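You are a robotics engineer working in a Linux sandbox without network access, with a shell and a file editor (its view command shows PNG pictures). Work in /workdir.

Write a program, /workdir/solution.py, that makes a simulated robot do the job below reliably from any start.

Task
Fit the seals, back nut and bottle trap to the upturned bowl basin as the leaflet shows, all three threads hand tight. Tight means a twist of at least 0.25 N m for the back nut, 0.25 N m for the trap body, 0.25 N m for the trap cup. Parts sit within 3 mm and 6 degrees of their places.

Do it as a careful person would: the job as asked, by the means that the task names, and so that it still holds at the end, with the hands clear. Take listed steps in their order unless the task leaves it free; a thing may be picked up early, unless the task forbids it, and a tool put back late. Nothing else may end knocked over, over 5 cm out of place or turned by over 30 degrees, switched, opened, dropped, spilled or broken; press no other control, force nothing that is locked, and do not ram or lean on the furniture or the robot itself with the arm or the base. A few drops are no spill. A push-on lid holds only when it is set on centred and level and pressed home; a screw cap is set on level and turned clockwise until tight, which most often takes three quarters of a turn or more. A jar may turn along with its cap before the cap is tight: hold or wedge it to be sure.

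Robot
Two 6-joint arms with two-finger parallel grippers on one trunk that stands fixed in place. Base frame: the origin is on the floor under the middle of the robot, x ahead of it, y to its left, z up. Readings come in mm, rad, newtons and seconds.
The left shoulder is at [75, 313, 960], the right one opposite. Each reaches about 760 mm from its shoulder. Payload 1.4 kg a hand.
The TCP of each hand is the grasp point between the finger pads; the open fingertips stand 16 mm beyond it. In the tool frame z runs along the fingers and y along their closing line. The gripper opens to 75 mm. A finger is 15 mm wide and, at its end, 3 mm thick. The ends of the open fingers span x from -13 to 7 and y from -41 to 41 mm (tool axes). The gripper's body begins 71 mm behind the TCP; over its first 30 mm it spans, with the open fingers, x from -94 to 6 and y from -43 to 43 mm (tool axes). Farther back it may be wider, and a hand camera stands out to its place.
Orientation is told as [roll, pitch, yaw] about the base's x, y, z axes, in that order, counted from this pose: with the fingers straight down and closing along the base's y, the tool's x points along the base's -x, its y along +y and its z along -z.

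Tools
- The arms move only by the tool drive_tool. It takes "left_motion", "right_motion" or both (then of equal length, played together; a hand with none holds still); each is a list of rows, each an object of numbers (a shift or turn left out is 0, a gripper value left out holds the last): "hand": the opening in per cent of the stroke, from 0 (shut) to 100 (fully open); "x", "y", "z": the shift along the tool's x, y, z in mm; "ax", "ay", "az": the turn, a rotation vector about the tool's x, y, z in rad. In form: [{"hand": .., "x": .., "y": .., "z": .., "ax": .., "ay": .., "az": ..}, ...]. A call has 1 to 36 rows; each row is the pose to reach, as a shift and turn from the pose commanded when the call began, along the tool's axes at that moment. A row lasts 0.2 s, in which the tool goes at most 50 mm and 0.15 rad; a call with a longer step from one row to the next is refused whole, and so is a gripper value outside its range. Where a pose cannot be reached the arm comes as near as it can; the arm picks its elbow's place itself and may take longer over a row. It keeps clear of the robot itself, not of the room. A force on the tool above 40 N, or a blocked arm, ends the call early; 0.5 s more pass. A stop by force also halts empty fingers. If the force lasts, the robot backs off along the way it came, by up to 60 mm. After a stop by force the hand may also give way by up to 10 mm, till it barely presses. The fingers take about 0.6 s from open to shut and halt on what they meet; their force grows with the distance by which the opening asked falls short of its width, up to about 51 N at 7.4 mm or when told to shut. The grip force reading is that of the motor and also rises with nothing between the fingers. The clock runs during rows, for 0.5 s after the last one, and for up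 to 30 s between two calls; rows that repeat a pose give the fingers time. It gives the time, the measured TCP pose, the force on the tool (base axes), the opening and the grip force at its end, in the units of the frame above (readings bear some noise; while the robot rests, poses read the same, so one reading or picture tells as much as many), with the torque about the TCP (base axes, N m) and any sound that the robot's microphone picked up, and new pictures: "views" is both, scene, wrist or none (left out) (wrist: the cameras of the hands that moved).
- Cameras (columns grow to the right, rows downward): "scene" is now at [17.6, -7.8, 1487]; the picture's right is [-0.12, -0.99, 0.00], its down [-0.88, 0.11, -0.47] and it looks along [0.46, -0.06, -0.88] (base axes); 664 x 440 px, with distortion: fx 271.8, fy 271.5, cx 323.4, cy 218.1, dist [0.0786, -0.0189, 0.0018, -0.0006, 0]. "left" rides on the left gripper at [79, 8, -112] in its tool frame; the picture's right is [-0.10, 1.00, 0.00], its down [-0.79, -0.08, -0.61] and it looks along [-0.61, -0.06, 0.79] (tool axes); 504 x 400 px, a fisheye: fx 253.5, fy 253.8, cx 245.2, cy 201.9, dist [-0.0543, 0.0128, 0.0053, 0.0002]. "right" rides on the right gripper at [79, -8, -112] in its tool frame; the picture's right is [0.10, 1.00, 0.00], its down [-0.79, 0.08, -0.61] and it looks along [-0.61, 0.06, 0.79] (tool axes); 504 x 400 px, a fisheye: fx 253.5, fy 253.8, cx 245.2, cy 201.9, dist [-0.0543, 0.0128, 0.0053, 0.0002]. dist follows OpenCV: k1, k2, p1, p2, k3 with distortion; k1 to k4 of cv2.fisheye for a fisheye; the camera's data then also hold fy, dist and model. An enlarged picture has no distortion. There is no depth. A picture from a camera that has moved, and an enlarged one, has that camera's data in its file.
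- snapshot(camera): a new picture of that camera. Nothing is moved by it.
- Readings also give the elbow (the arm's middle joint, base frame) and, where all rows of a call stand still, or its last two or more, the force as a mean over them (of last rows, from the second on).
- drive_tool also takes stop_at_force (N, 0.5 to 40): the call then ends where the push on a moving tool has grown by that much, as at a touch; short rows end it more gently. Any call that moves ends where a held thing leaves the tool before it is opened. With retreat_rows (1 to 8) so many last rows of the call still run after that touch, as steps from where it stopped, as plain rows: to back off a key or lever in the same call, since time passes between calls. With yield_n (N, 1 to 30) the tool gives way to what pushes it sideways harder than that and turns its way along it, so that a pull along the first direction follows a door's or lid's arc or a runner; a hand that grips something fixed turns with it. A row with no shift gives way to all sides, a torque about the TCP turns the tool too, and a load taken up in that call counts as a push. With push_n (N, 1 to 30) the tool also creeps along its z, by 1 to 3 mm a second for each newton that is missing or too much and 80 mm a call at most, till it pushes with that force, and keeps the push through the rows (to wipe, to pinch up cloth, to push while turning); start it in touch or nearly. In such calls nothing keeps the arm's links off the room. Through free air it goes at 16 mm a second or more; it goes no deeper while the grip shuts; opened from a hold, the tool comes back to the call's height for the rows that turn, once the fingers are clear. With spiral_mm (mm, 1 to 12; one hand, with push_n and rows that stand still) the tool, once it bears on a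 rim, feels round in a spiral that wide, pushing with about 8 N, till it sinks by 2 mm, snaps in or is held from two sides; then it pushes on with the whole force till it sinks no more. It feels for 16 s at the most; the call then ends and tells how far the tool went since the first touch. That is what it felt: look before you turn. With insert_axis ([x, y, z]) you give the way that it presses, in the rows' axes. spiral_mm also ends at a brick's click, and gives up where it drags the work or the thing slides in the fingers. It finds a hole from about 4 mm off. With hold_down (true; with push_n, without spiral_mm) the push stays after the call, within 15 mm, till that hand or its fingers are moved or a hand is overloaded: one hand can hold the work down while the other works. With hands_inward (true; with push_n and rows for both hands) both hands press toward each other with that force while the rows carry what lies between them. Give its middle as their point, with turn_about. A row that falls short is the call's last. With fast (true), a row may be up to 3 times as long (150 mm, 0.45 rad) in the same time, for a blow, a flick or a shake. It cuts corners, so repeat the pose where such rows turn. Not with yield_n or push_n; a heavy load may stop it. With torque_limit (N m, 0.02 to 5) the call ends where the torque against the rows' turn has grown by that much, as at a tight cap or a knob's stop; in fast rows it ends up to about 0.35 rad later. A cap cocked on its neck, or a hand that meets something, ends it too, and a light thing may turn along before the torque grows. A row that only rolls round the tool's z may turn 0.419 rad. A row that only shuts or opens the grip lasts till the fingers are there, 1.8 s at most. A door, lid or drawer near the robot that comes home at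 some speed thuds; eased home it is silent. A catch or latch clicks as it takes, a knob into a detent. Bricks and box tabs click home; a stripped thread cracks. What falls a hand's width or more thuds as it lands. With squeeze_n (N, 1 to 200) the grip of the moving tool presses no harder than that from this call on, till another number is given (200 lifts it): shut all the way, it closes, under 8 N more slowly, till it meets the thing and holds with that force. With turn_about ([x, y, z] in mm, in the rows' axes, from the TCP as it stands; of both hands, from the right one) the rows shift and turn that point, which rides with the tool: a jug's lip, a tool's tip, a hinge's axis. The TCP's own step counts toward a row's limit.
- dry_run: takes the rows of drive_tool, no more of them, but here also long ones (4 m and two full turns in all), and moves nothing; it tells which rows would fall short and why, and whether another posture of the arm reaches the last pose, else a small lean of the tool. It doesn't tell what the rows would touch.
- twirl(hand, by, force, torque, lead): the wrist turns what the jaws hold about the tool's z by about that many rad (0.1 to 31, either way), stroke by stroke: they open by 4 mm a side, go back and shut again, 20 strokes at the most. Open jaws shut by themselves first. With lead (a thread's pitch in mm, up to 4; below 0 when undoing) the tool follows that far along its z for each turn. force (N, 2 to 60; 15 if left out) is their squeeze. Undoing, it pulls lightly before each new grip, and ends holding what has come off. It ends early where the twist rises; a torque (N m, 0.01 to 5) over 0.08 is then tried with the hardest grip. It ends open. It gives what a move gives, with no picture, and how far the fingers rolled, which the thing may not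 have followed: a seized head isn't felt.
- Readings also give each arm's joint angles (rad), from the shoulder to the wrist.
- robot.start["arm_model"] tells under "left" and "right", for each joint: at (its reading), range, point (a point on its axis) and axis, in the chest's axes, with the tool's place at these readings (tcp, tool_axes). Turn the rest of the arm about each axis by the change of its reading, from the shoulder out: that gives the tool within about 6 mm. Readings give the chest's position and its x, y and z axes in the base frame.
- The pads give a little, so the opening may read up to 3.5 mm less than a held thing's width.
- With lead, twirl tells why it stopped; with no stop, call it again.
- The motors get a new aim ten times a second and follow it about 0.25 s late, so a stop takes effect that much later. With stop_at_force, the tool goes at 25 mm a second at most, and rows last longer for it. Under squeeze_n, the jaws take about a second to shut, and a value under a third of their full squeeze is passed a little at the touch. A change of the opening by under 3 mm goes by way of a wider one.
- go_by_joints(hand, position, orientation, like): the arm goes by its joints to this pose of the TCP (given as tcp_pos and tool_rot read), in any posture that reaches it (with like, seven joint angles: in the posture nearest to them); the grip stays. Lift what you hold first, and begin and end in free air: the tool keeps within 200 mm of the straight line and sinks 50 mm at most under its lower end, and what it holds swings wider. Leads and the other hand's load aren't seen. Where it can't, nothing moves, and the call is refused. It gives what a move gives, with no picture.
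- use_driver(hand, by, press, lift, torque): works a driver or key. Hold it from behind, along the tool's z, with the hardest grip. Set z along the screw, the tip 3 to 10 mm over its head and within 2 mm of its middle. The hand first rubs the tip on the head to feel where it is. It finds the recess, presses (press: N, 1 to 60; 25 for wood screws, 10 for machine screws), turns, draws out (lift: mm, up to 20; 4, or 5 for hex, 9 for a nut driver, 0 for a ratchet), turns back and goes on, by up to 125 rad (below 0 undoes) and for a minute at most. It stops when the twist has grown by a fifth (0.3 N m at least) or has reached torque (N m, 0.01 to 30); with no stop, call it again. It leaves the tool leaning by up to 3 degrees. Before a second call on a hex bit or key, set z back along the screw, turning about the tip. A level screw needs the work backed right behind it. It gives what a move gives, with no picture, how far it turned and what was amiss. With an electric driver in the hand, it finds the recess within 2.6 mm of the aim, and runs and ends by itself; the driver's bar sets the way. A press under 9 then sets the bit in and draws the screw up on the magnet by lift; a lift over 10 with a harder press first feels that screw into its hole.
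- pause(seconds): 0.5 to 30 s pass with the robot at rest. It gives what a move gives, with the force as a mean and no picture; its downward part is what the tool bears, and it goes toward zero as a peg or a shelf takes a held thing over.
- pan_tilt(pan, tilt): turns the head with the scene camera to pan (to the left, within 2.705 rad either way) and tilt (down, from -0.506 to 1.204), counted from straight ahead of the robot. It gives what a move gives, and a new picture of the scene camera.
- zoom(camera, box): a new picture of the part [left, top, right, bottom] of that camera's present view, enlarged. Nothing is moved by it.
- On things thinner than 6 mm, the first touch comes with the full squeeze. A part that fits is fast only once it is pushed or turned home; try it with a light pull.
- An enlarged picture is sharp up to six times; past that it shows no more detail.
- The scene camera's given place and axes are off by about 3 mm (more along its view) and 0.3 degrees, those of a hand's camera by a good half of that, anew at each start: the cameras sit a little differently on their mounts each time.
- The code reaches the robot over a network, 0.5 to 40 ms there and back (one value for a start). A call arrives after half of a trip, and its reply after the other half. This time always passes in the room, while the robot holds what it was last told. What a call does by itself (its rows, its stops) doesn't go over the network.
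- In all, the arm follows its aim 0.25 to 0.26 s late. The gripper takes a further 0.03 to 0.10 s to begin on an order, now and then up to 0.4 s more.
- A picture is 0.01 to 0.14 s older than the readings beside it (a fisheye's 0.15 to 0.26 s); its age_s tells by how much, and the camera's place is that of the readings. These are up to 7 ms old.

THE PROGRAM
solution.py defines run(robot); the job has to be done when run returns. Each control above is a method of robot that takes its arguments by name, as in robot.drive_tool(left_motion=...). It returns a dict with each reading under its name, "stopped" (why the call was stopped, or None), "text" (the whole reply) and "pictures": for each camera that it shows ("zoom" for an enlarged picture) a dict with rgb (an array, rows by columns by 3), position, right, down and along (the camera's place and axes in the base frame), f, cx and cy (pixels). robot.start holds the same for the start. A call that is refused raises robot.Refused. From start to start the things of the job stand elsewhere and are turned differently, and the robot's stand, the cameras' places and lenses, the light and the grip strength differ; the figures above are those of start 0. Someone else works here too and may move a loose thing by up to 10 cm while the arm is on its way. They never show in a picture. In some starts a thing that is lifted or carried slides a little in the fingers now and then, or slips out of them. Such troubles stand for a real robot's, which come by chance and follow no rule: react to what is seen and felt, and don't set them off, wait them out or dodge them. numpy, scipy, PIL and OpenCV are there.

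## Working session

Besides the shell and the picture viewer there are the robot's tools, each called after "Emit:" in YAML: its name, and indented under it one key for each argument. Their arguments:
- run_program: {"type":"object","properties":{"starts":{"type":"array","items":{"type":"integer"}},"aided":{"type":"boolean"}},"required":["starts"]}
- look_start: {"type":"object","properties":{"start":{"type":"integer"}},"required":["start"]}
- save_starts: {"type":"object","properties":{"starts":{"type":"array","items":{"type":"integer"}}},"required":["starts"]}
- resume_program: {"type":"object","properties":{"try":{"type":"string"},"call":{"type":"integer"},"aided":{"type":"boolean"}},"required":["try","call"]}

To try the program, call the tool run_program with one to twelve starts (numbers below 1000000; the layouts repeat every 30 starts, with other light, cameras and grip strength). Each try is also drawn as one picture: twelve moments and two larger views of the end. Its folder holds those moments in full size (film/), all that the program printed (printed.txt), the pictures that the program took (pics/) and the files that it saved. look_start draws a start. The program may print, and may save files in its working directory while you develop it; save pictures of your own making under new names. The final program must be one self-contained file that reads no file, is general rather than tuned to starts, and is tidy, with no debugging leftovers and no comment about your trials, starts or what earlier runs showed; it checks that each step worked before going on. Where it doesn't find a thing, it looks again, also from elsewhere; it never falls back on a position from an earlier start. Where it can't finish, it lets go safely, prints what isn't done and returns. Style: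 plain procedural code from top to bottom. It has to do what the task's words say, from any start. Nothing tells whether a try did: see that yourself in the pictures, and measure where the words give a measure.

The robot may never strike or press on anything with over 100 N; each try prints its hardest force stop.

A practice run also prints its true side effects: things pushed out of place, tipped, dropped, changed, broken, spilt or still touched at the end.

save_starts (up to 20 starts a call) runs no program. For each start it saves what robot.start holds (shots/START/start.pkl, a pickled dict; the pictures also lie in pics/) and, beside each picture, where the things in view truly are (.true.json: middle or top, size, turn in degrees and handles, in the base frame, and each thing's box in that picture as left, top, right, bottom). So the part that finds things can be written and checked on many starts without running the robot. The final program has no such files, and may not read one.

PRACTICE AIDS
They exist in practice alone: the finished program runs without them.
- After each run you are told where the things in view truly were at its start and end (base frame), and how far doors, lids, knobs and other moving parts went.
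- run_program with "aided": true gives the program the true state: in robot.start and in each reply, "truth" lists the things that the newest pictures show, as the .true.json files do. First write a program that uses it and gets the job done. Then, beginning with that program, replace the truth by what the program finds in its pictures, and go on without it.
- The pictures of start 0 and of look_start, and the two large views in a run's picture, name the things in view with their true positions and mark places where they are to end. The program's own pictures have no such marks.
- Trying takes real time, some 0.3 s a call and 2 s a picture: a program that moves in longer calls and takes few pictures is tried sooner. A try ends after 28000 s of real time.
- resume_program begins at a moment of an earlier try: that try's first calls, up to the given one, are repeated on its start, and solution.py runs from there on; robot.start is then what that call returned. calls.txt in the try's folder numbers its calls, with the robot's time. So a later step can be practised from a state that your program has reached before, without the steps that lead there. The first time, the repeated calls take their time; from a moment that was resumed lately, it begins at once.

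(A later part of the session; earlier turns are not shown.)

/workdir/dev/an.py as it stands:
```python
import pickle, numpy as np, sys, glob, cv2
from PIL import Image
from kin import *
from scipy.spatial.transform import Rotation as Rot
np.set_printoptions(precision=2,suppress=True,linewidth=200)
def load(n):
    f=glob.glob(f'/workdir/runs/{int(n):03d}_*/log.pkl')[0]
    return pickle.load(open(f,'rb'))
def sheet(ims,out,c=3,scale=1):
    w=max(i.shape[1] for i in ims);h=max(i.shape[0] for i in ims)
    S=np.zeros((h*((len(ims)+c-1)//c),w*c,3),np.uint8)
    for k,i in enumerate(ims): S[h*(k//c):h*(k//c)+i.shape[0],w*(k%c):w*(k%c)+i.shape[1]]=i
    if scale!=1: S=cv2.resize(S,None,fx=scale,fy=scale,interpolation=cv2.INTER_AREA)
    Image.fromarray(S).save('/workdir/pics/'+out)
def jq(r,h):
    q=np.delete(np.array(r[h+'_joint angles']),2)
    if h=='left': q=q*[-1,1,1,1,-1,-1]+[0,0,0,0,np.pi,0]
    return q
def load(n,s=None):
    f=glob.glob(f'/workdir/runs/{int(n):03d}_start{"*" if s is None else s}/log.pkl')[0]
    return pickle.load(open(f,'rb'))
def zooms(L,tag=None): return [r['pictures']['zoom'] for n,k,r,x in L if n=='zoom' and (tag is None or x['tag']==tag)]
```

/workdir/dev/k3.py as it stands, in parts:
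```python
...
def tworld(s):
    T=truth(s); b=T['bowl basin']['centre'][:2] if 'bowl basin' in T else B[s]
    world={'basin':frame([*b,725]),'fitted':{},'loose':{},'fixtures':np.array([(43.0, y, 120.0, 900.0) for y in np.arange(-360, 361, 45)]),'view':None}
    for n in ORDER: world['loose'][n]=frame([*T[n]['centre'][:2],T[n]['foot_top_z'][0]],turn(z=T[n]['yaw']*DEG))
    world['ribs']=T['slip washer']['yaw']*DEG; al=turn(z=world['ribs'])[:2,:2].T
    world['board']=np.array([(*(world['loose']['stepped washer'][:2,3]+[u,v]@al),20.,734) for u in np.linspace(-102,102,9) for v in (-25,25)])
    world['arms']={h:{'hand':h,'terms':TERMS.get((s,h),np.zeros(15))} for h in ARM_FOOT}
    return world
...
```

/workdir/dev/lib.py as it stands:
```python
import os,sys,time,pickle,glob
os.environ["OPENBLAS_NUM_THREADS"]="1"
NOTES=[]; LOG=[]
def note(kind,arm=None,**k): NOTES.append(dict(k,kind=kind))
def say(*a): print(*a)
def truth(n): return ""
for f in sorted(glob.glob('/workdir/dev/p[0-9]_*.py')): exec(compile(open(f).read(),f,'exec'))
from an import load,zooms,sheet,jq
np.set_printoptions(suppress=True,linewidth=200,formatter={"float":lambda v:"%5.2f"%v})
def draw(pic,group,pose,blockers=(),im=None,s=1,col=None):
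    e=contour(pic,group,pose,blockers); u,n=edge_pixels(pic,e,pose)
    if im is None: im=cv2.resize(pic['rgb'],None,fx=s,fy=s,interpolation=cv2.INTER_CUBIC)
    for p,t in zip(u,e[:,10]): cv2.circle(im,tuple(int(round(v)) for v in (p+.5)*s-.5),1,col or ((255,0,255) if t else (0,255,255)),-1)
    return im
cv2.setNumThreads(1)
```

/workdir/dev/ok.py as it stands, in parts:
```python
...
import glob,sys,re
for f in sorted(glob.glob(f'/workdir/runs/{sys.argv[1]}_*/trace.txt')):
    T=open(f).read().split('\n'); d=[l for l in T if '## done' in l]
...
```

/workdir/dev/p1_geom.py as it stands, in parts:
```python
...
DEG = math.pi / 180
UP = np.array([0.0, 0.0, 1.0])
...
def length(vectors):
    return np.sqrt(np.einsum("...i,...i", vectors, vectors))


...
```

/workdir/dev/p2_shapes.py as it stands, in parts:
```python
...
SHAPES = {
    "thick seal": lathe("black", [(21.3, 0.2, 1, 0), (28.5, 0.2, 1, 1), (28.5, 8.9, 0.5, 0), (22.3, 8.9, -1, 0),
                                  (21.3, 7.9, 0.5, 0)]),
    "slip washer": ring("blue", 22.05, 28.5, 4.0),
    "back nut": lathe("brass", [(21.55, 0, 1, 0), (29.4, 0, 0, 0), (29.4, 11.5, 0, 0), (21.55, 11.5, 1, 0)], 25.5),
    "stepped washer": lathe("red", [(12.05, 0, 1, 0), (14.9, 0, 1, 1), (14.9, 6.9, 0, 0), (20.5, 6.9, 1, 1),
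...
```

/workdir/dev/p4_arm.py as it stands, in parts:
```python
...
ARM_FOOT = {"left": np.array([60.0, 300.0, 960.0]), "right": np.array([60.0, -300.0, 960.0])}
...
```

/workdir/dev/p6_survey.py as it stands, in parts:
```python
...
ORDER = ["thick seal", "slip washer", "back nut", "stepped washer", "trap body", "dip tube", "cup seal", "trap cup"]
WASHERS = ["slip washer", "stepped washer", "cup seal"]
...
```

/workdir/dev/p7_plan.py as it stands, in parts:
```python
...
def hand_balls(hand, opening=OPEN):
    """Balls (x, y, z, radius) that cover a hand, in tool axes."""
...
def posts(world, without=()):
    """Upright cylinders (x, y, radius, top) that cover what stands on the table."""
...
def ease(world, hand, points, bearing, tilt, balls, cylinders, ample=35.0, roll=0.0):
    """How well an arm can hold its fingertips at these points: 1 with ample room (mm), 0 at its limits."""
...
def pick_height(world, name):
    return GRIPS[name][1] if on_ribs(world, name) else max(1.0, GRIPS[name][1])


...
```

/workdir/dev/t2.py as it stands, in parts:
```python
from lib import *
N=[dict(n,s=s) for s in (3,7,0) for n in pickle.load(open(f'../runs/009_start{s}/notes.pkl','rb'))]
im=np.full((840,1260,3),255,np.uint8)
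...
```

```bash
cd /workdir/dev; sed -i "s/'fixtures':np.array(\[(43.0, y, 120.0, 900.0) for y in np.arange(-360, 361, 45)\])/'fixtures':np.zeros((0,4))/" k3.py; cat > /tmp/t.py <<'E'
import sys; sys.path.insert(0,'/workdir/dev')
from k3 import *
w=tworld(29); print({h:a['terms'] for h,a in w['arms'].items()})
for name in WASHERS:
  place=w['loose'][name]; pts=[place[:3,3]+UP*h for h in (pick_height(w,name),SHAPES[name]['height']+35)]
  cyl=posts(w,[name]); print(name)
  B=np.arange(-180,180,15)
  print('        ',' '.join('%4d'%b for b in B))
  for hand in ARM_FOOT:
    for tilt in range(-40,50,10):
        e=[ease(w,hand,pts,b*DEG,tilt*DEG,hand_balls(hand),cyl) for b in B]
        if max(e)>-.5: print(hand[0],'%6d'%tilt,' '.join('%4.1f'%x if x>-.5 else '   .' for x in e))
  del w['loose'][name]
E
python3 /tmp/t.py
```

```text
{'left': array([ 0.01,  0.00,  0.00,  0.05,  0.01,  0.01,  0.00, -0.00,  0.00,  0.01,  0.00,  0.00, 14.77,  2.02, -1.36]), 'right': array([-0.01,  0.01,  0.00,  0.08, -0.02,  0.05,  0.00, -0.00, -0.00,  0.00,  0.00,  0.00, 21.97, -1.55, -1.74])}
slip washer
         -180 -165 -150 -135 -120 -105  -90  -75  -60  -45  -30  -15    0   15   30   45   60   75   90  105  120  135  150  165
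l    -40    .    .    .    .    .    .    .    . -0.4 -0.3 -0.0 -0.2 -0.2 -0.2  0.0 -0.3 -0.5    .    .    .    .    .    .    .
l    -30    .    .    .    .    .    .    .    . -0.4 -0.2  0.0  0.1  0.0 -0.1 -0.1 -0.3    .    .    .    .    .    .    .    .
l    -20    .    .    .    .    .    .    .    .    . -0.4    .    .    .    .    .    .    .    .    .    .    .    .    .    .
stepped washer
         -180 -165 -150 -135 -120 -105  -90  -75  -60  -45  -30  -15    0   15   30   45   60   75   90  105  120  135  150  165
l    -40    .    .    .    .    . -0.3  0.2  0.4  0.7  0.6  0.6  0.4  0.2  0.2  0.1  0.2  0.2  0.3  0.5 -0.3    .    .    .    .
l    -30    .    .    .    .    . -0.2  0.4  0.6  0.9  1.0  1.0  0.6  0.4  0.2  0.2  0.2  0.2  0.3  0.5 -0.2    .    .    .    .
l    -20    .    .    .    .    . -0.1  0.5  0.7  0.9  1.0  1.0  0.7  0.5  0.2  0.2  0.2  0.2  0.3  0.5 -0.1    .    .    .    .
l    -10    .    .    .    .    .  0.0  0.5  0.9  0.9  1.0  0.6  0.2  0.0  0.0  0.2  0.2  0.1  0.3  0.6  0.0    .    .    .    .
l      0    .    .    .    . -0.5  0.1  0.6  0.8  0.9  0.4 -0.3    .    .    .    . -0.2  0.2  0.3  0.3    .    .    .    .    .
l     10    .    .    . -0.4 -0.1  0.3  0.7  0.7  0.7 -0.3    .    .    .    .    .    .  0.1  0.4  0.0    .    .    .    .    .
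l     20    .    .    .  0.0  0.2  0.4  0.6  0.5  0.3    .    .    .    .    .    .    . -0.4  0.2    .    .    .    .    .    .
l     30    .    .    .    .  0.2  0.3  0.6  0.3  0.0    .    .    .    .    .    .    .    . -0.1    .    .    .    .    .    .
l     40    .    .    .    . -0.2  0.3  0.5  0.2 -0.2    .    .    .    .    .    .    .    .    .    .    .    .    .    .    .
r    -40    .    .    .    .    .    .    .    .    .  0.4    .    .    .    .    .    .    .    .    .    .    .    .    .    .
r    -30    .    .    .    .    .    .    .    . -0.2  0.5    .    .    .    .    .    .    .    .    .    .    .    .    .    .
r    -20    .    .    .    .    .    .    .    .    .  0.4    .    .    .    .    .    .    .    .    .    .    .    .    .    .
r    -10    .    .    .    .    .    .    .    .    .  0.2    .    .    .    .    .    .    .    .    .    .    .    .    .    .
r     20    .    .    .    .    .    .    .    .    .    .    .    .    .    .    .    .  0.0  0.2  0.4  0.2  0.0 -0.0    .    .
r     30    .    .    .    .    .    .    .    .    .    .    .    .    .    .    .    . -0.3  0.1  0.4  0.4  0.4  0.3    .    .
r     40    .    .    .    .    .    .    .    .    .    .    .    .    .    .    .    . -0.5 -0.0  0.4  0.5  0.7  0.5    .    .
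cup seal
         -180 -165 -150 -135 -120 -105  -90  -75  -60  -45  -30  -15    0   15   30   45   60   75   90  105  120  135  150  165
l    -40    .    .    . -0.4  0.3  0.3  0.3  0.0    .    .    .    .    .  0.1  0.4  0.4  0.4  0.4  0.6  0.0    .    .    .    .
l    -30    .    .    .  0.2  0.8  0.8  0.9  0.4 -0.1 -0.1  0.0 -0.1 -0.0  0.5  0.8  0.8  0.8  0.7  0.6 -0.1    .    .    .    .
l    -20    . -0.2  0.1  0.4  0.8  0.8  0.9  0.9  0.7  0.7  0.9  0.7  0.7  0.9  0.8  0.8  0.8  0.7  0.4    .    .    .    .    .
l    -10    .    .  0.3  0.7  0.8  0.8  0.9  0.9  0.9  1.0  1.0  1.0  0.9  0.9  0.8  0.8  0.8  0.7  0.2    .    .    .    .    .
l      0    .    .  0.2  0.7  0.8  0.8  0.9  0.9  0.9  1.0  1.0  1.0  0.9  0.9  0.9  0.8  0.8  0.6  0.0    .    .    .    .    .
l     10    .    . -0.1  0.5  0.8  0.8  0.8  0.9  0.9  1.0  1.0  0.6  0.4  0.3  0.7  0.8  0.7  0.3    .    .    .    .    .    .
l     20    .    .    .  0.2  0.7  0.8  0.8  0.8  0.9  1.0  0.5 -0.2 -0.4 -0.4  0.1  0.7  0.6  0.1    .    .    .    .    .    .
l     30    .    .    . -0.0  0.5  0.7  0.8  0.8  0.9  0.9 -0.1    .    .    .    .  0.3  0.4    .    .    .    .    .    .    .
l     40    .    .    .    .  0.2  0.7  0.7  0.8  0.6  0.5    .    .    .    .    .  0.1  0.1    .    .    .    .    .    .    .
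r    -30    .    .    .    .    .    .    .    . -0.1 -0.1    .    .    .    .    .    .    .    .    .    .    .    .    .    .
r    -20    .    .    .    .    .    .    .    .  0.2  0.5 -0.0    .    .    .    .    .    .    .    .    .    .    . -0.2    .
r    -10  0.1    .    .    .    .    .    .    .  0.1  0.6  0.1    .    .    .    .    .    .    .    .    .    .    .  0.1  0.2
r      0 -0.0    .    .    .    .    .    .    . -0.0  0.4  0.2 -0.1    .    .    .    .    .    .    .    .    . -0.1  0.2  0.4
r     10 -0.2    .    .    .    .    .    .    . -0.2  0.2  0.2  0.1  0.0  0.2  0.2  0.3  0.3  0.3  0.2  0.2  0.2  0.2  0.2  0.2
r     20    .    .    .    .    .    .    .    .    .    . -0.2    .    . -0.5  0.1  0.9  1.0  1.0  0.9  0.9  0.7  0.4  0.2 -0.1
r     30    .    .    .    .    .    .    .    .    .    .    .    .    .    . -0.4  0.6  1.0  1.0  0.9  0.8  0.8  0.4  0.1    .
r     40    .    .    .    .    .    .    .    .    .    .    .    .    .    .    .  0.3  1.0  0.9  0.9  0.8  0.0    .    .    .
```

```bash
cd /workdir/dev; python3 sm.py 018,019,020,021,022,023,024,025,026 stepped | grep -A40 "^stepped"; grep -n "flat" bak19/p8_job.py | head; python3 sm.py 032 | grep -v FAR | cut -c1-170
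```

```text
stepped washer
   018:0 l 35 0:113 0:112 1:110 (-0.2,-0.2,112,0°) (-0.3,0.1,112,0°) 0:111 0:111 (1.3,-1.1,111,0°)
   018:122 r 30 0:109 (-0.1,-0.0,110,1°)
   018:133 l 50 (-0.2,0.6,113,1°) 0:113 1:110 (1.2,0.7,112,0°) 0:111 (0.1,0.8,113,0°) (-1.2,0.2,113,1°) (0.8,-1.0,114,0°) 0:113 0:113 1:111 (-1.8,1.4,113,1°)
   018:133 l 47 0:111 0:111 (0.5,0.1,112,0°) 0:110 (0.3,0.2,112,0°)
   018:143 r 32 (-0.1,0.1,110,1°)
   019:181 r 37 0:110 0:109 (0.5,1.0,110,1°)
   019:185 l 40 0:111 1:112 2:110 (0.5,0.1,112,1°)
   019:194 r 45 0:109 (1.0,0.7,108,1°)
   019:199 r 37 0:108 (1.0,0.5,108,0°)
   019:201 l 42 0:111 1:107 (0.1,-0.0,109,1°)
   019:204 r 40 0:110 (0.6,1.2,112,1°) 0:109 (3.4,1.6,108,0°) 0:108 (1.9,1.1,109,0°)
   019:206 r 37 0:106 (0.9,0.5,107,1°)
   019:207 l 35 0:110 (1.6,-0.7,110,1°)
28:                                  fingers(arm) + list(blockers), spin if shape["flats"] else 0.0)
61:            for up in (-3, 0, 3) for spin in (np.arange(-30, 30, 12) * DEG if shape["flats"] else [0.0])]
177:                                         16 * DEG if shape["flats"] else 0.0)
182:        if shape["flats"]:
298:                              fingers(arm) + stack_things(world, stack), 30 * DEG if shape["flats"] else 0.0)
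398:        if SHAPES[name]["flats"]:
032:220 872s c398 n104   far [4.26 -0.97 10.95]
032:220 995s c462 n128 STOP stopped in row 10 (right hand): the held thing left the tool; the commanded pose is now the measured one []
032:287 627s c279 n78   far [3.04 -4.16 7.60]
032:299 560s c236 n66 STOP None ["right hand out of reach, approached as far as the arm can: row 1 (row 1: the arm would meet the robot's body; short by 9.0 mm and 0.017 
032:299 622s c265 n72 STOP None ["right hand out of reach, approached as far as the arm can: row 3 (row 3: the arm would meet the robot's body; short by 6.0 mm and 0.017 
032:299 685s c298 n78 STOP None ["right hand out of reach, approached as far as the arm can: row 3 (row 3: the arm would meet the robot's body; short by 5.0 mm and 0.017 
032:299 748s c329 n84 STOP None ["right hand out of reach, approached as far as the arm can: row 4 (row 4: the arm would meet the robot's body; short by 4.0 mm and 0.0 ra
032:299 808s c358 n90 STOP None ["right hand out of reach, approached as far as the arm can: row 2 (row 2: the arm would meet the robot's body; short by 3.0 mm and 0.0 ra
thick seal
   032:188 r 30 0:109 0:107 1:106 0:106 0:96 0:87 0:80 0:79 (0.4,0.3,79,0°)
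   032:214 l 45 0:112 1:111 2:111 3:103 0:96 0:89 0:80 0:78 0:78 (-0.9,-0.1,78,1°)
   032:220 l 47 0:108 0:108 1:103 0:95 0:85 0:77 (-1.4,0.5,79,1°)
   032:226 l 40 0:112 1:111 2:108 0:105 0:95 0:86 0:79 0:77 0:77 (-0.1,1.0,77,1°)
   032:275 l 45 0:110 1:108 0:107 1:108 2:106 0:97 0:88 0:78 0:78 (-1.6,0.7,78,0°)
   032:283 l 47 0:109 0:108 1:102 0:95 0:90 (0.4,0.4,89,1°)
   032:287 l 52 0:106 0:106 1:106 2:105 0:94 0:83 0:77 (-0.3,0.5,78,1°)
   032:288 l 30 0:107 0:107 1:106 0:95 0:87 0:80 0:79 (0.8,-0.1,79,1°)
   032:290 l 42 0:106 0:96 0:85 0:78 0:78 (-1.5,0.4,79,1°)
   032:292 l 35 0:108 0:105 0:95 0:84 0:78 0:78 (-1.0,0.4,78,0°)
   032:298 l 40 0:111 1:103 0:96 0:85 0:78 0:77 (-0.9,1.2,78,1°)
   032:299 l 30 0:108 0:107 1:104 0:95 0:84 0:79 0:79 (0.1,0.7,79,0°)
slip washer
   032:188 l 50 0:108 0:108 1:104 0:97 0:94 (-0.6,0.3,94,1°)
   032:214 l 47 0:111 1:106 0:108 1:103 0:97 0:91 0:91 (0.4,0.7,92,1°)
   032:220 r 30 0:106 0:95 0:87 (1.0,-0.2,89,0°)
   032:226 l 42 0:112 1:107 0:107 1:105 0:95 0:91 0:90 (-0.3,0.3,92,1°)
   032:275 l 45 0:109 1:105 0:96 0:90 0:91 (0.5,0.7,90,0°)
   032:283 l 47 0:107 0:107 1:107 2:106 0:100 0:90 0:90 (-0.7,0.5,91,1°)
   032:287 l 35 0:109 0:106 0:98 0:91 0:92 (-0.8,1.2,91,0°)
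   032:288 l 32 0:108 0:108 1:105 0:98 0:93 0:89 (-0.8,0.6,89,1°)
   032:290 l 35 0:109 1:107 0:106 0:107 1:105 0:99 0:88 (-0.8,0.8,88,1°)
   032:292 l 35 0:108 0:107 1:105 0:97 0:90 (0.4,0.6,91,1°)
   032:298 l 40 0:107 0:106 0:105 0:96 0:91 0:91 (0.1,1.1,92,1°)
   032:299 l 30 0:106 0:96 0:88 0:86 0:87 (-0.5,0.7,87,1°)
back nut
   032:188 l 50 0:113 1:105 0:95 0:96 1:94 0:95 1:94 0:94 1:94 2:94 3:93 (-1.0,0.4,94,0°)
   032:214 l 45 0:107 0:96 0:94 0:94 1:94 2:94 3:93 (-0.6,0.4,94,0°)
   032:220 l 50 0:100 0:94 0:96 1:91 (-1.0,0.3,94,0°)
   032:226 l 45 0:102 0:95 0:95 1:93 (-0.5,0.5,94,1°)
   032:275 l 47 0:102 0:94 0:94 1:94 2:93 (-0.8,0.6,94,1°)
   032:283 l 45 0:100 0:95 0:94 1:94 2:94 3:93 (-0.8,0.2,94,1°)
   032:287 l 37 0:100 0:94 0:94 1:94 2:92 (-0.6,0.1,94,1°)
   032:288 l 32 0:103 0:93 (-0.1,-0.0,94,2°)
   032:290 l 37 0:105 0:93 (-0.8,0.0,94,1°)
   032:292 l 37 0:102 0:94 0:93 (-0.5,0.3,94,0°)
   032:298 l 40 0:103 0:94 0:94 1:94 2:94 3:94 (-0.6,0.2,94,1°)
   032:299 l 30 0:103 0:95 0:94 1:94 2:93 (-0.1,0.1,94,0°)
stepped washer
   032:188 l 52 0:113 1:113 2:113 3:109 (0.0,0.8,110,0°)
   032:214 r 47 0:109 0:109 1:106 (1.3,0.1,107,1°)
   032:220 r 30 0:112 1:109 (0.1,0.3,110,1°)
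   032:226 l 42 0:115 1:112 0:112 1:110 0:112 1:111 2:111 3:107 (0.7,0.7,109,1°)
   032:275 l 45 0:115 1:110 0:111 1:111 2:110 (0.5,0.9,111,0°)
   032:283 l 50 0:115 1:112 0:114 1:112 2:112 3:112 (-0.3,1.2,113,0°) 0:113 1:111 0:112 1:112 2:111 (-1.1,0.0,113,1°) (-1.4,0.7,113,0°) (-1.8,0.1,113,1°) 0:114 1:111 0:11
   032:287 l 35 0:111 0:113 1:111 (0.4,-0.3,111,1°)
   032:288 l 32 0:113 1:111 0:111 1:111 2:111 3:110 (0.2,0.0,112,1°)
   032:290 l 37 0:113 1:109 (0.1,0.4,110,1°)
   032:292 l 37 0:111 1:111 2:110 3:108 (0.5,0.1,109,1°)
   032:298 l 40 0:111 0:112 1:111 0:110 (1.3,1.0,110,1°)
trap body
   032:188 r 35 0:115 1:113 (0.1,-0.2,114,0°)
   032:214 r 30 0:113 0:114 1:113 2:113 3:113 (-0.2,0.1,114,0°)
   032:220 r 30 0:113 0:114 1:114 2:113 3:112 (-0.1,-0.2,114,0°)
   032:226 r 30 0:115 1:112 (-0.2,-0.2,114,0°)
   032:275 r 30 0:114 1:114 2:114 3:113 0:114 1:114 2:114 3:114 (-1.0,-0.7,114,1°)
   032:283 r 52 0:113 0:113 (-0.1,-0.2,113,0°)
   032:287 r 30 0:113 0:114 1:114 2:114 3:113 (0.1,-0.0,114,1°)
   032:288 r 35 0:115 0:115 1:114 2:114 3:113 (-0.2,-0.1,113,0°)
   032:290 r 30 0:113 0:113 1:114 2:113 (-0.1,-0.4,114,0°)
   032:292 r 32 0:118 1:117 2:117 3:116 (2.3,-0.2,117,5°) 0:113 0:114 1:113 2:113 3:112 (-0.1,-0.5,114,0°)
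   032:298 r 45 0:114 1:112 (-0.1,-0.1,114,0°)
dip tube
   032:188 r 40 0:160 0:151 0:140 0:136 0:137 1:135 (3.3,-0.1,136,0°) 0:159 0:150 0:135 (2.6,0.1,136,1°)
   032:214 r 30 0:156 0:145 0:135 (2.8,-0.2,136,1°)
   032:220 r 32 0:168 1:159 0:147 0:136 (2.6,-0.2,136,1°)
   032:226 r 30 0:156 0:142 0:137 0:137 1:135 (1.4,-0.3,136,1°)
   032:275 r 32 0:163 0:151 0:139 0:135 (2.4,-1.0,135,1°)
   032:283 r 57 0:170 1:161 0:149 0:141 0:140 1:135
   032:283 l 55 0:161 0:150 0:138 0:136 0:135 (3.8,0.1,137,1°) 0:156 0:143 0:137 0:136 1:135 (3.0,0.6,136,0°)
   032:287 r 35 0:161 0:150 0:138 0:135 (2.1,-0.7,136,1°)
   032:288 r 37 0:159 0:145 0:136 0:137 1:134 (1.1,-0.7,136,1°)
   032:290 r 35 0:163 0:153 0:144 0:138 0:138 1:135 (1.5,-0.9,136,1°)
   032:292 r 37 0:160 0:147 0:135 (3.0,-0.5,136,1°)
   032:298 r 47 0:162 0:152 0:144 0:137 0:137 1:133 (0.7,-1.4,136,1°)
cup seal
   032:188 r 50 0:169 1:160 (-1.9,-0.1,160,2°)
   032:214 r 47 0:167 1:164 (0.2,-0.5,164,1°)
   032:220 r 30 0:162 (-0.1,-0.3,161,1°)
   032:226 l 47 0:171 1:162 (-2.0,0.6,161,1°)
   032:275 r 37 0:170 1:164 0:163 (-1.5,-0.3,163,1°)
   032:283 l 52 0:167 0:164 0:165 1:164 0:165 (-1.3,-0.5,164,1°)
   032:287 r 37 0:171 1:170 2:169 3:161 (-1.6,0.2,162,1°)
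   032:288 l 37 0:166 0:164 0:162 0:162 (-1.4,0.9,162,1°)
   032:290 r 35 0:171 1:169 2:169 3:168 0:163 0:161 (-1.2,-0.3,161,1°)
   032:292 r 35 0:170 1:169 2:160 (-2.0,-0.4,159,2°)
   032:298 l 45 0:170 1:170 2:169 3:169 0:169 (0.1,1.1,171,1°) 0:170 0:170 1:170 2:168 3:162 (-2.5,0.3,164,0°) 0:171 1:170 2:169 3:170 0:163 0:162 (-2.1,0.3,163,1°)
trap cup
   032:188 r 40 0:169 1:168 2:166 (1.4,-0.4,166,0°)
   032:214 r 30 0:168 1:165 (2.1,0.7,166,0°)
   032:226 r 32 0:169 1:167 0:167 1:164 (1.5,-0.6,166,1°)
   032:275 r 32 0:168 0:169 1:166 (1.8,-0.6,167,0°)
   032:283 r 57 0:169 1:166 0:168 1:168 2:167 0:168 1:167 2:167 3:167 (4.3,-1.4,169,1°) 0:168 1:166 (2.5,-0.7,167,1°)
   032:287 r 35 0:171 1:166 (1.4,0.1,166,1°)
   032:288 r 40 0:166 0:166 (1.5,-0.6,167,1°)
   032:290 r 35 0:169 1:165 (2.0,-0.2,166,0°)
   032:292 r 37 0:168 0:169 1:168 2:169 3:165 (2.2,-0.4,166,1°)
   032:298 r 52 0:171 1:168 0:168 1:168 2:168 3:167 (2.9,-0.9,169,1°)
```

```bash
cd /workdir/dev; grep -H "FAILED" ../runs/0{1[5-9],2,3}*/trace.txt | sed 's/..\/runs\///; s/\/trace.txt//; s/ n[0-9]* ## FAILED//' | cut -c1-130 | awk '{k=$1; sub(/:.*/,"",k); s=$0; sub(/^[^ ]* [^ ]* /,"",s); if(!((k s) in seen)){seen[k s]=1; print}}'; echo; echo "large held changes"; grep -H " held " ../runs/0{19,27,28,32}*/trace.txt | sed 's/..\/runs\///; s/\/trace.txt//' | tr -d '[]' | awk '($5^2+$6^2+$7^2>16 || $8^2+$9^2>36) && $11>0.66' | cut -c1-120
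```

```text
018_start122:291s c152 fit back nut stopped in row 12 (right hand): the held thing left the tool; the commanded pose is now the me
018_start133:927s c566 fit stepped washer it won't go onto the stack
019_start181:184s c102 fit thick seal it doesn't sit in the hand as it did
019_start185:54s c21 fit thick seal it isn't where it lay
019_start188:52s c22 fit thick seal it isn't where it lay
019_start188:62s c34 fit thick seal neither arm can bring it to the basin
019_start190:40s c16 fit thick seal the basin isn't where it stood
019_start193:301s c194 fit thick seal it won't go onto the stack
019_start193:344s c218 fit thick seal it is nowhere to be seen
019_start199:832s c398 fit dip tube it isn't where it lay
019_start206:262s c131 fit back nut it isn't where it lay
019_start206:1395s c757 fit cup seal it won't go onto the stack
019_start206:1461s c787 fit cup seal the fingers missed it
019_start209:140s c58 fit slip washer the basin isn't where it stood
019_start209:227s c89 fit slip washer the fingers missed it
019_start209:242s c101 fit slip washer it is nowhere to be seen
027_start181:245s c122 fit back nut it isn't where it lay
027_start190:251s c81 fit slip washer it isn't where it lay
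027_start194:138s c49 fit thick seal it isn't where it lay
027_start206:226s c104 fit back nut it isn't where it lay
027_start209:212s c102 fit slip washer the arm can't get there
028_start213:980s c454 fit trap cup it isn't where it lay
028_start214:97s c45 fit thick seal it has swung too far in the fingers
028_start214:369s c187 fit back nut stopped in row 8 (left hand): the held thing left the tool; the commanded pose is now the meas
028_start214:433s c214 fit back nut the arm is held up
028_start219:226s c111 fit back nut stopped in row 12 (left hand): the held thing left the tool; the commanded pose is now the mea
028_start220:190s c86 fit slip washer the arm is held up
028_start226:226s c125 fit back nut it isn't where it lay
028_start226:239s c136 fit back nut neither arm can bring it to the basin
029_start241:207s c92 fit thick seal pushed
029_start245:127s c53 fit thick seal pushed
029_start248:109s c43 fit thick seal pushed
029_start250:106s c40 fit thick seal pushed
029_start253:90s c36 fit thick seal pushed
029_start254:91s c37 fit thick seal pushed
029_start256:126s c54 fit thick seal pushed
029_start257:97s c40 fit thick seal pushed
030_start241:149s c65 fit thick seal pushed
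030_start248:138s c61 fit thick seal pushed
030_start250:185s c78 fit thick seal pushed
030_start250:284s c116 fit thick seal it isn't where it lay
030_start250:378s c152 fit thick seal stopped in row 4 (left hand): the force on the tool passed its limit at 40 N (the readings a
030_start253:121s c50 fit thick seal pushed
030_start254:169s c72 fit thick seal pushed
030_start254:264s c111 fit thick seal it isn't where it lay
030_start257:112s c47 fit thick seal pushed
031_start241:152s c66 fit thick seal pushed
031_start241:244s c101 fit thick seal it isn't where it lay
031_start248:129s c54 fit thick seal pushed
031_start250:169s c68 fit thick seal pushed
031_start250:229s c93 fit thick seal stopped in row 8 (left hand): the force on the tool passed its limit at 40 N (the readings ar
031_start253:110s c45 fit thick seal pushed
031_start254:174s c74 fit thick seal pushed
031_start257:114s c47 fit thick seal pushed
032_start188:82s c32 fit thick seal it isn't where it lay
032_start220:996s c463 fit trap cup stopped in row 10 (right hand): the held thing left the tool; the commanded pose is now the me
032_start220:1047s c490 fit trap cup the arm is held up
032_start283:1241s c695 fit dip tube it doesn't sit in the hand as it did
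032_start287:80s c31 fit thick seal it isn't where it lay
032_start299:560s c237 fit stepped washer the arm can't get there

large held changes
019_start193:110s c61 n17   held 0.40 0.08 -0.53 -0.48 7.84 0.44 0.68 55.60
019_start193:147s c81 n23   held 3.78 1.33 -2.79 -0.43 9.73 0.33 0.72 55.30
019_start194:230s c105 n36   held 0.48 0.06 0.07 -0.28 6.62 0.12 0.72 55.70
019_start199:122s c64 n17   held 0.30 -0.18 -0.91 0.76 7.13 -0.91 0.76 55.00
019_start199:952s c462 n139   held 0.28 0.02 -0.69 -0.38 7.47 -0.41 0.71 54.30
027_start193:242s c138 n46   held 1.54 -2.05 -0.31 10.20 2.13 6.48 0.72 49.80
027_start209:185s c92 n32   held -0.01 -0.43 0.65 -5.38 -3.02 -2.48 0.68 55.70
028_start214:368s c186 n53 STOP stopped in row 8 (left hand): the held thing left the tool; the commanded pose is now th
028_start219:225s c110 n36 STOP stopped in row 12 (left hand): the held thing left the tool; the commanded pose is now t
032_start220:604s c271 n77   held 0.61 0.76 5.39 -0.64 -2.45 0.31 0.83 43.60
032_start220:995s c462 n128 STOP stopped in row 10 (right hand): the held thing left the tool; the commanded pose is now
032_start220:1104s c518 n141   held -1.53 0.28 6.13 0.06 2.21 -0.01 0.72 55.60
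032_start220:1111s c520 n143   held 4.58 0.42 5.45 -0.05 2.05 0.03 0.71 55.20
032_start220:1185s c556 n152   held -3.65 -2.05 5.67 -0.00 -5.12 0.09 0.69 55.50
032_start283:1491s c841 n219   held -2.03 -0.72 -5.20 0.27 -1.63 -0.46 0.74 55.40
032_start288:1054s c498 n131   held 5.38 -0.16 4.09 0.06 -1.27 -0.06 0.86 55.20
032_start292:678s c336 n90   held 4.50 -0.70 -2.98 0.59 5.22 -0.38 0.87 43.80
032_start299:177s c76 n26   held 0.87 -0.48 1.33 -5.67 -4.00 -2.58 0.69 55.70
```

```bash
cd /workdir/dev; rm -f ../pics/a.png; python3 vn.py 032 220 126r 127r 128r 131r 132r 133r 139r 140r 146r; cp ../pics/a.png ../pics/b.png; python3 - <<'E'
exec(open('/workdir/dev/lib.py').read())
L=pickle.load(open('/workdir/runs/032_start220/log.pkl','rb'))
ims=[r['pictures']['zoom']['rgb'] for i,(n,k,r,_) in enumerate(L) if n=='zoom' and k['camera']=='scene']
print([(i,k['box']) for i,(n,k,r,_) in enumerate(L) if n=='zoom' and k['camera']=='scene'])
print([im.shape for im in ims])
sheet(ims[:12],'c.png',4,.6)
E
```

```text
[(8, [301.8777016690543, 159.91952227382305, 398.88454327431384, 256.9263638790826]), (9, [206.62883216759374, 210.62883216759374, 315.3711678324063, 319.3711678324063]), (10, [503.7661325761335, 187.76613257613346, 584.2338674238665, 268.23386742386646]), (11, [189.03372764557312, 166.03372764557315, 284.9662723544269, 261.9662723544269]), (12, [404.649051726206, 150.64905172620593, 491.350948273794, 237.35094827379396]), (13, [234.08441333001974, 139.08441333001974, 325.91558666998026, 230.91558666998026]), (14, [86.96447121339347, 246.9644712133935, 183.03552878660648, 343.0355287866065]), (470, [338.5092011787222, 168.0830555902361, 435.320508334379, 264.8943627458929]), (471, [232.65076072852847, 200.65076072852847, 341.34923927147156, 309.34923927147156]), (472, [555.3927966451137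, 227.39279664511378, 634.6072033548863, 306.60720335488645]), (473, [460.426376314372, 151.42637631437213, 539.5736236856278, 230.57362368562798]), (474, [123.53757316474163, 213.5375731647415, 220.4624268352585, 310.4624268352584]), (504, [275.52024487841504, 157.91879101208914, 372.4966638088156, 254.89520994248974]), (505, [182.10035772587628, 221.10035772587622, 289.8996422741238, 328.8996422741238]), (506, [460.8061765738415, 156.80617657384164, 541.1938234261584, 237.19382342615842]), (507, [253.89157825578556, 193.8915782557856, 362.1084217442144, 302.10842174421447]), (508, [60.39065684631389, 277.3906568463138, 155.6093431536862, 372.6093431536861]), (539, [320.20489654789134, 163.00795062842016, 417.0826993591774, 259.8857534397062]), (540, [216.6487250005546, 205.6487250005546, 325.35127499944537, 314.35127499944537]), (541, [526.2451042186403, 201.24510421864022, 605.7548957813597, 280.75489578135955]), (542, [331.0173467786648, 206.01734677866466, 438.98265322133534, 313.9826532213352]), (543, [104.77519786281783, 228.77519786281786, 201.2248021371821, 325.22480213718217]), (578, [291.71583177810186, 158.89336885654245, 388.75880592166226, 255.9363430001029]), (579, [198.816340409993, 212.816340409993, 307.18365959000704, 321.18365959000704]), (580, [486.9480150769814, 172.94801507698162, 567.0519849230184, 253.05198492301855]), (581, [266.8769741158659, 192.87697411586595, 375.1230258841341, 301.1230258841341]), (582, [78.10883034323335, 256.10883034323336, 173.89116965676658, 351.89116965676664]), (583, [194.88880787052426, 238.88880787052426, 307.11119212947574, 351.11119212947574])]
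[(441, 664, 3), (441, 664, 3), (441, 664, 3), (441, 664, 3), (441, 664, 3), (441, 664, 3), (441, 664, 3), (441, 664, 3), (441, 664, 3), (441, 664, 3), (441, 664, 3), (441, 664, 3), (441, 664, 3), (441, 664, 3), (441, 664, 3), (441, 664, 3), (441, 664, 3), (441, 664, 3), (441, 664, 3), (441, 664, 3), (441, 664, 3), (441, 664, 3), (441, 664, 3), (441, 664, 3), (441, 664, 3), (441, 664, 3), (441, 664, 3), (441, 664, 3)]
```

View /workdir/pics/b.png

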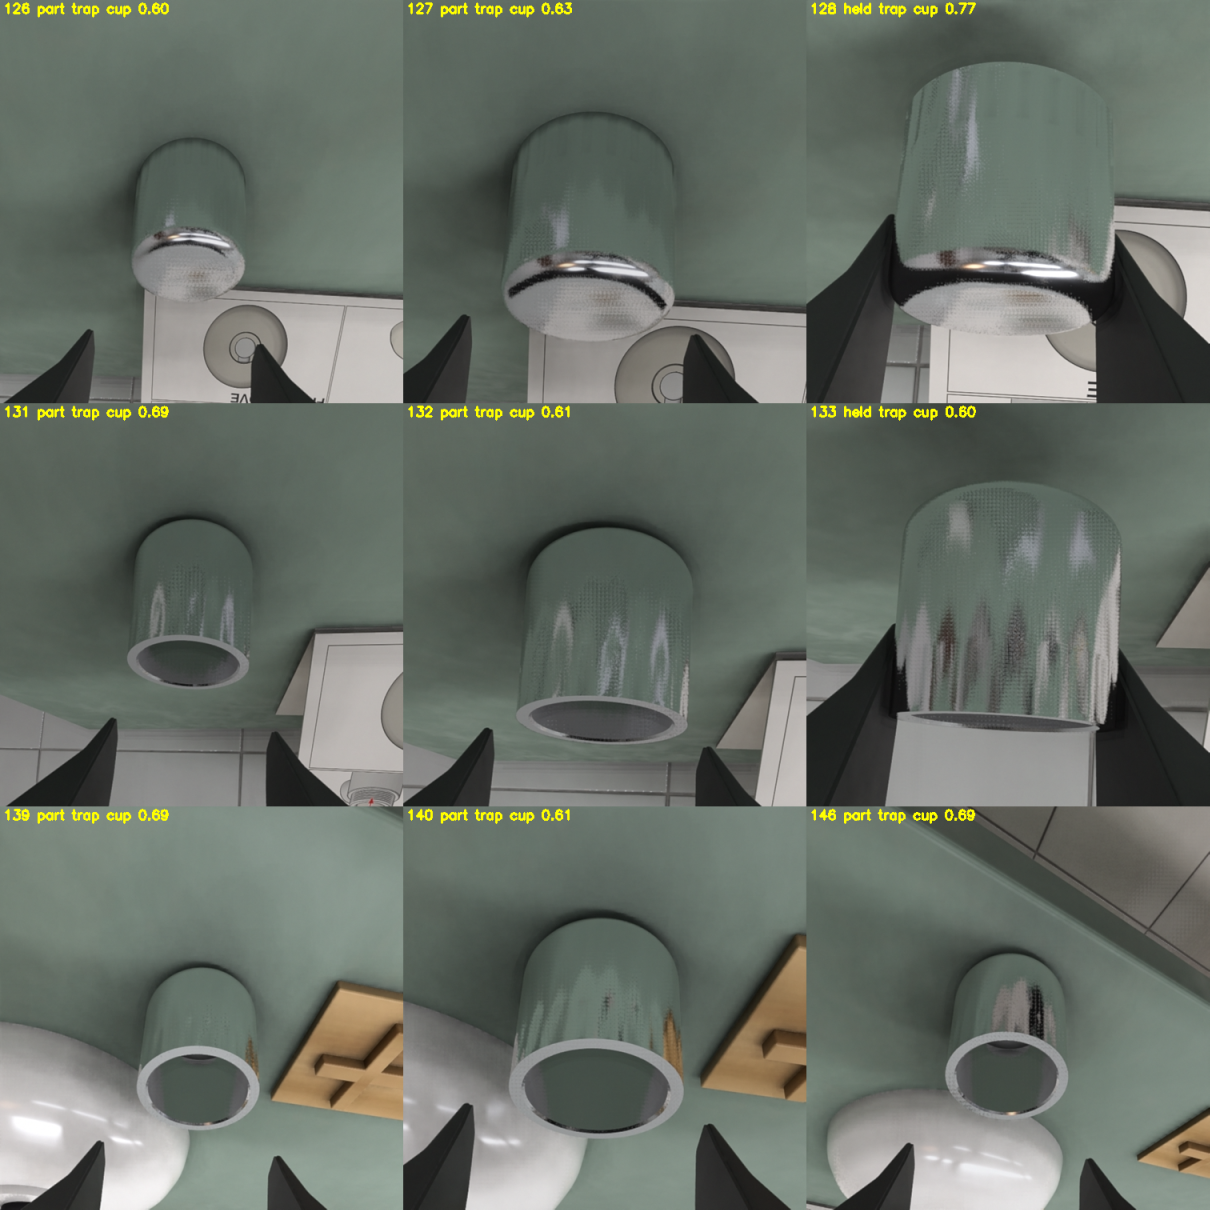

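View /workdir/pics/c.png

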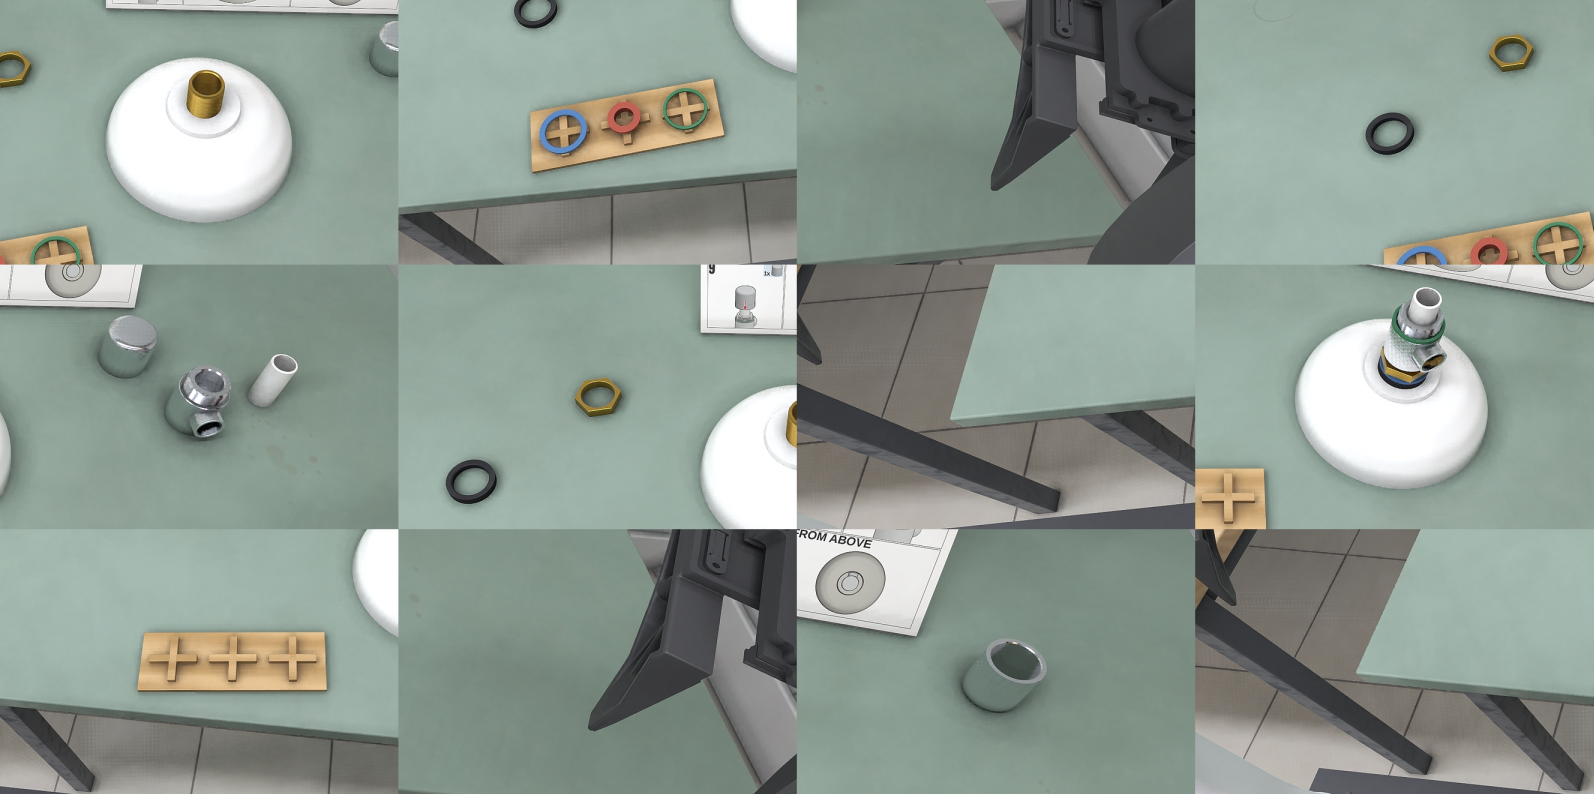

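```bash
cd /workdir/dev; cat > /tmp/t.py <<'E'
import sys; sys.path.insert(0,'/workdir/dev')
from k3 import *
w=tworld(0)
for n in ORDER[:-1]: del w['loose'][n]
cyl=posts(w,['trap cup']); balls=hand_balls('right')
B=np.arange(-180,180,15)
print('axis coverage (along, +-15 grid slack) | quarter-turn bearings')
for y in range(-100,-700,-100):
  o=''
  for x in range(300,800,60):
    p=np.array([x,y,725+19.]); pts=[p,p+UP*55]
    if (length(cyl[:,:2]-p[:2])-cyl[:,2]).min()<30: o+='     -     '; continue
    E=np.array([[ease(w,'right',pts,b*DEG,t*DEG,balls,cyl) for b in B] for t in (-40,-20,0,20,35,50)])
    ok=(E>.05).any(0); ok2=ok|np.roll(ok,12); ok2=ok2|np.roll(ok2,1)|np.roll(ok2,-1)
    both=(E[[0,2,5]]>.2).all(0)
    o+=' %3.0f%% %2d %2d'%(100*ok2.mean(),both.sum(),(E[0]>.05).sum())
  print(y,o,flush=True)
p=np.array([420,-350,725+19.])
for t in (-50,-45,-40,-35,0,40,45,50,55): print(t,' '.join('%4.1f'%ease(w,'right',[p,p+UP*55],b*DEG,t*DEG,balls,cyl) for b in B))
E
python3 /tmp/t.py
```

```text
axis coverage (along, +-15 grid slack) | quarter-turn bearings
-100  100%  3  8 100%  1  7     -          -          -          -          -        0%  0  0   0%  0  0
-200  100%  3 16 100%  3 11 100%  1  5  83%  0  3  58%  0  2  83%  0  1  67%  0  0  42%  0  0   0%  0  0
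-300  100%  5 17 100%  6 14 100%  2 10 100%  0  6 100%  0  3 100%  0  4  92%  0  2  58%  0  0   0%  0  0
-400  100%  5 18 100%  4 12 100%  2  8 100%  1  7 100%  0  5 100%  0  2  83%  0  0  50%  0  0   0%  0  0
-500  100%  5 12 100%  3  9 100%  1  8 100%  0  6 100%  0  3  92%  0  1  75%  0  0  25%  0  0   0%  0  0
-600  100%  2 10 100%  0  8 100%  0  6 100%  0  3  92%  0  2  75%  0  0  50%  0  0   0%  0  0   0%  0  0
-50 -1.0 -1.0 -1.0  0.2  0.3  0.4  0.4 -0.2 -1.0 -1.0 -1.0 -1.0 -1.0 -1.0 -1.0 -1.0 -0.1  0.4  0.4  0.3  0.2 -1.0 -1.0 -1.0
-45 -1.0 -1.0 -1.0  0.2  0.7  0.7  0.7  0.1 -1.0 -1.0 -1.0 -1.0 -1.0 -1.0 -1.0 -1.0  0.1  0.7  0.7  0.7  0.2 -1.0 -1.0 -1.0
-40 -1.0 -1.0 -1.0  0.2  0.7  0.7  0.8  0.3 -1.0 -1.0 -1.0 -1.0 -1.0 -1.0 -1.0 -1.0  0.3  0.8  0.7  0.7  0.2 -1.0 -1.0 -1.0
-35 -1.0 -1.0 -1.0  0.2  0.7  0.7  0.8  0.5  0.0 -1.0 -1.0 -1.0 -1.0 -1.0 -1.0  0.1  0.5  0.8  0.7  0.7  0.2 -1.0 -1.0 -1.0
0 -1.0 -1.0 -1.0 -1.0  0.4  0.8  0.8  0.8  0.9  0.9  0.9  1.0  1.0  0.9  0.9  0.9  0.8  0.8  0.8  0.3 -1.0 -1.0 -1.0 -1.0
40 -1.0 -1.0 -1.0 -1.0 -1.0  0.0  0.6  0.7  0.8  0.8  0.9  1.0  1.0  0.9  0.8  0.8  0.7  0.6  0.0 -1.0 -1.0 -1.0 -1.0 -1.0
45 -1.0 -1.0 -1.0 -1.0 -1.0 -0.1  0.5  0.7  0.7  0.8  0.9  1.0  1.0  0.9  0.8  0.7  0.7  0.5 -0.2 -1.0 -1.0 -1.0 -1.0 -1.0
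50 -1.0 -1.0 -1.0 -1.0 -1.0 -1.0  0.4  0.7  0.7  0.8  0.9  1.0  1.0  0.9  0.8  0.7  0.7  0.3 -1.0 -1.0 -1.0 -1.0 -1.0 -1.0
55 -1.0 -1.0 -1.0 -1.0 -1.0 -1.0  0.2  0.4  0.5  0.6  0.6  0.7  0.7  0.6  0.6  0.5  0.4  0.2 -1.0 -1.0 -1.0 -1.0 -1.0 -1.0
```

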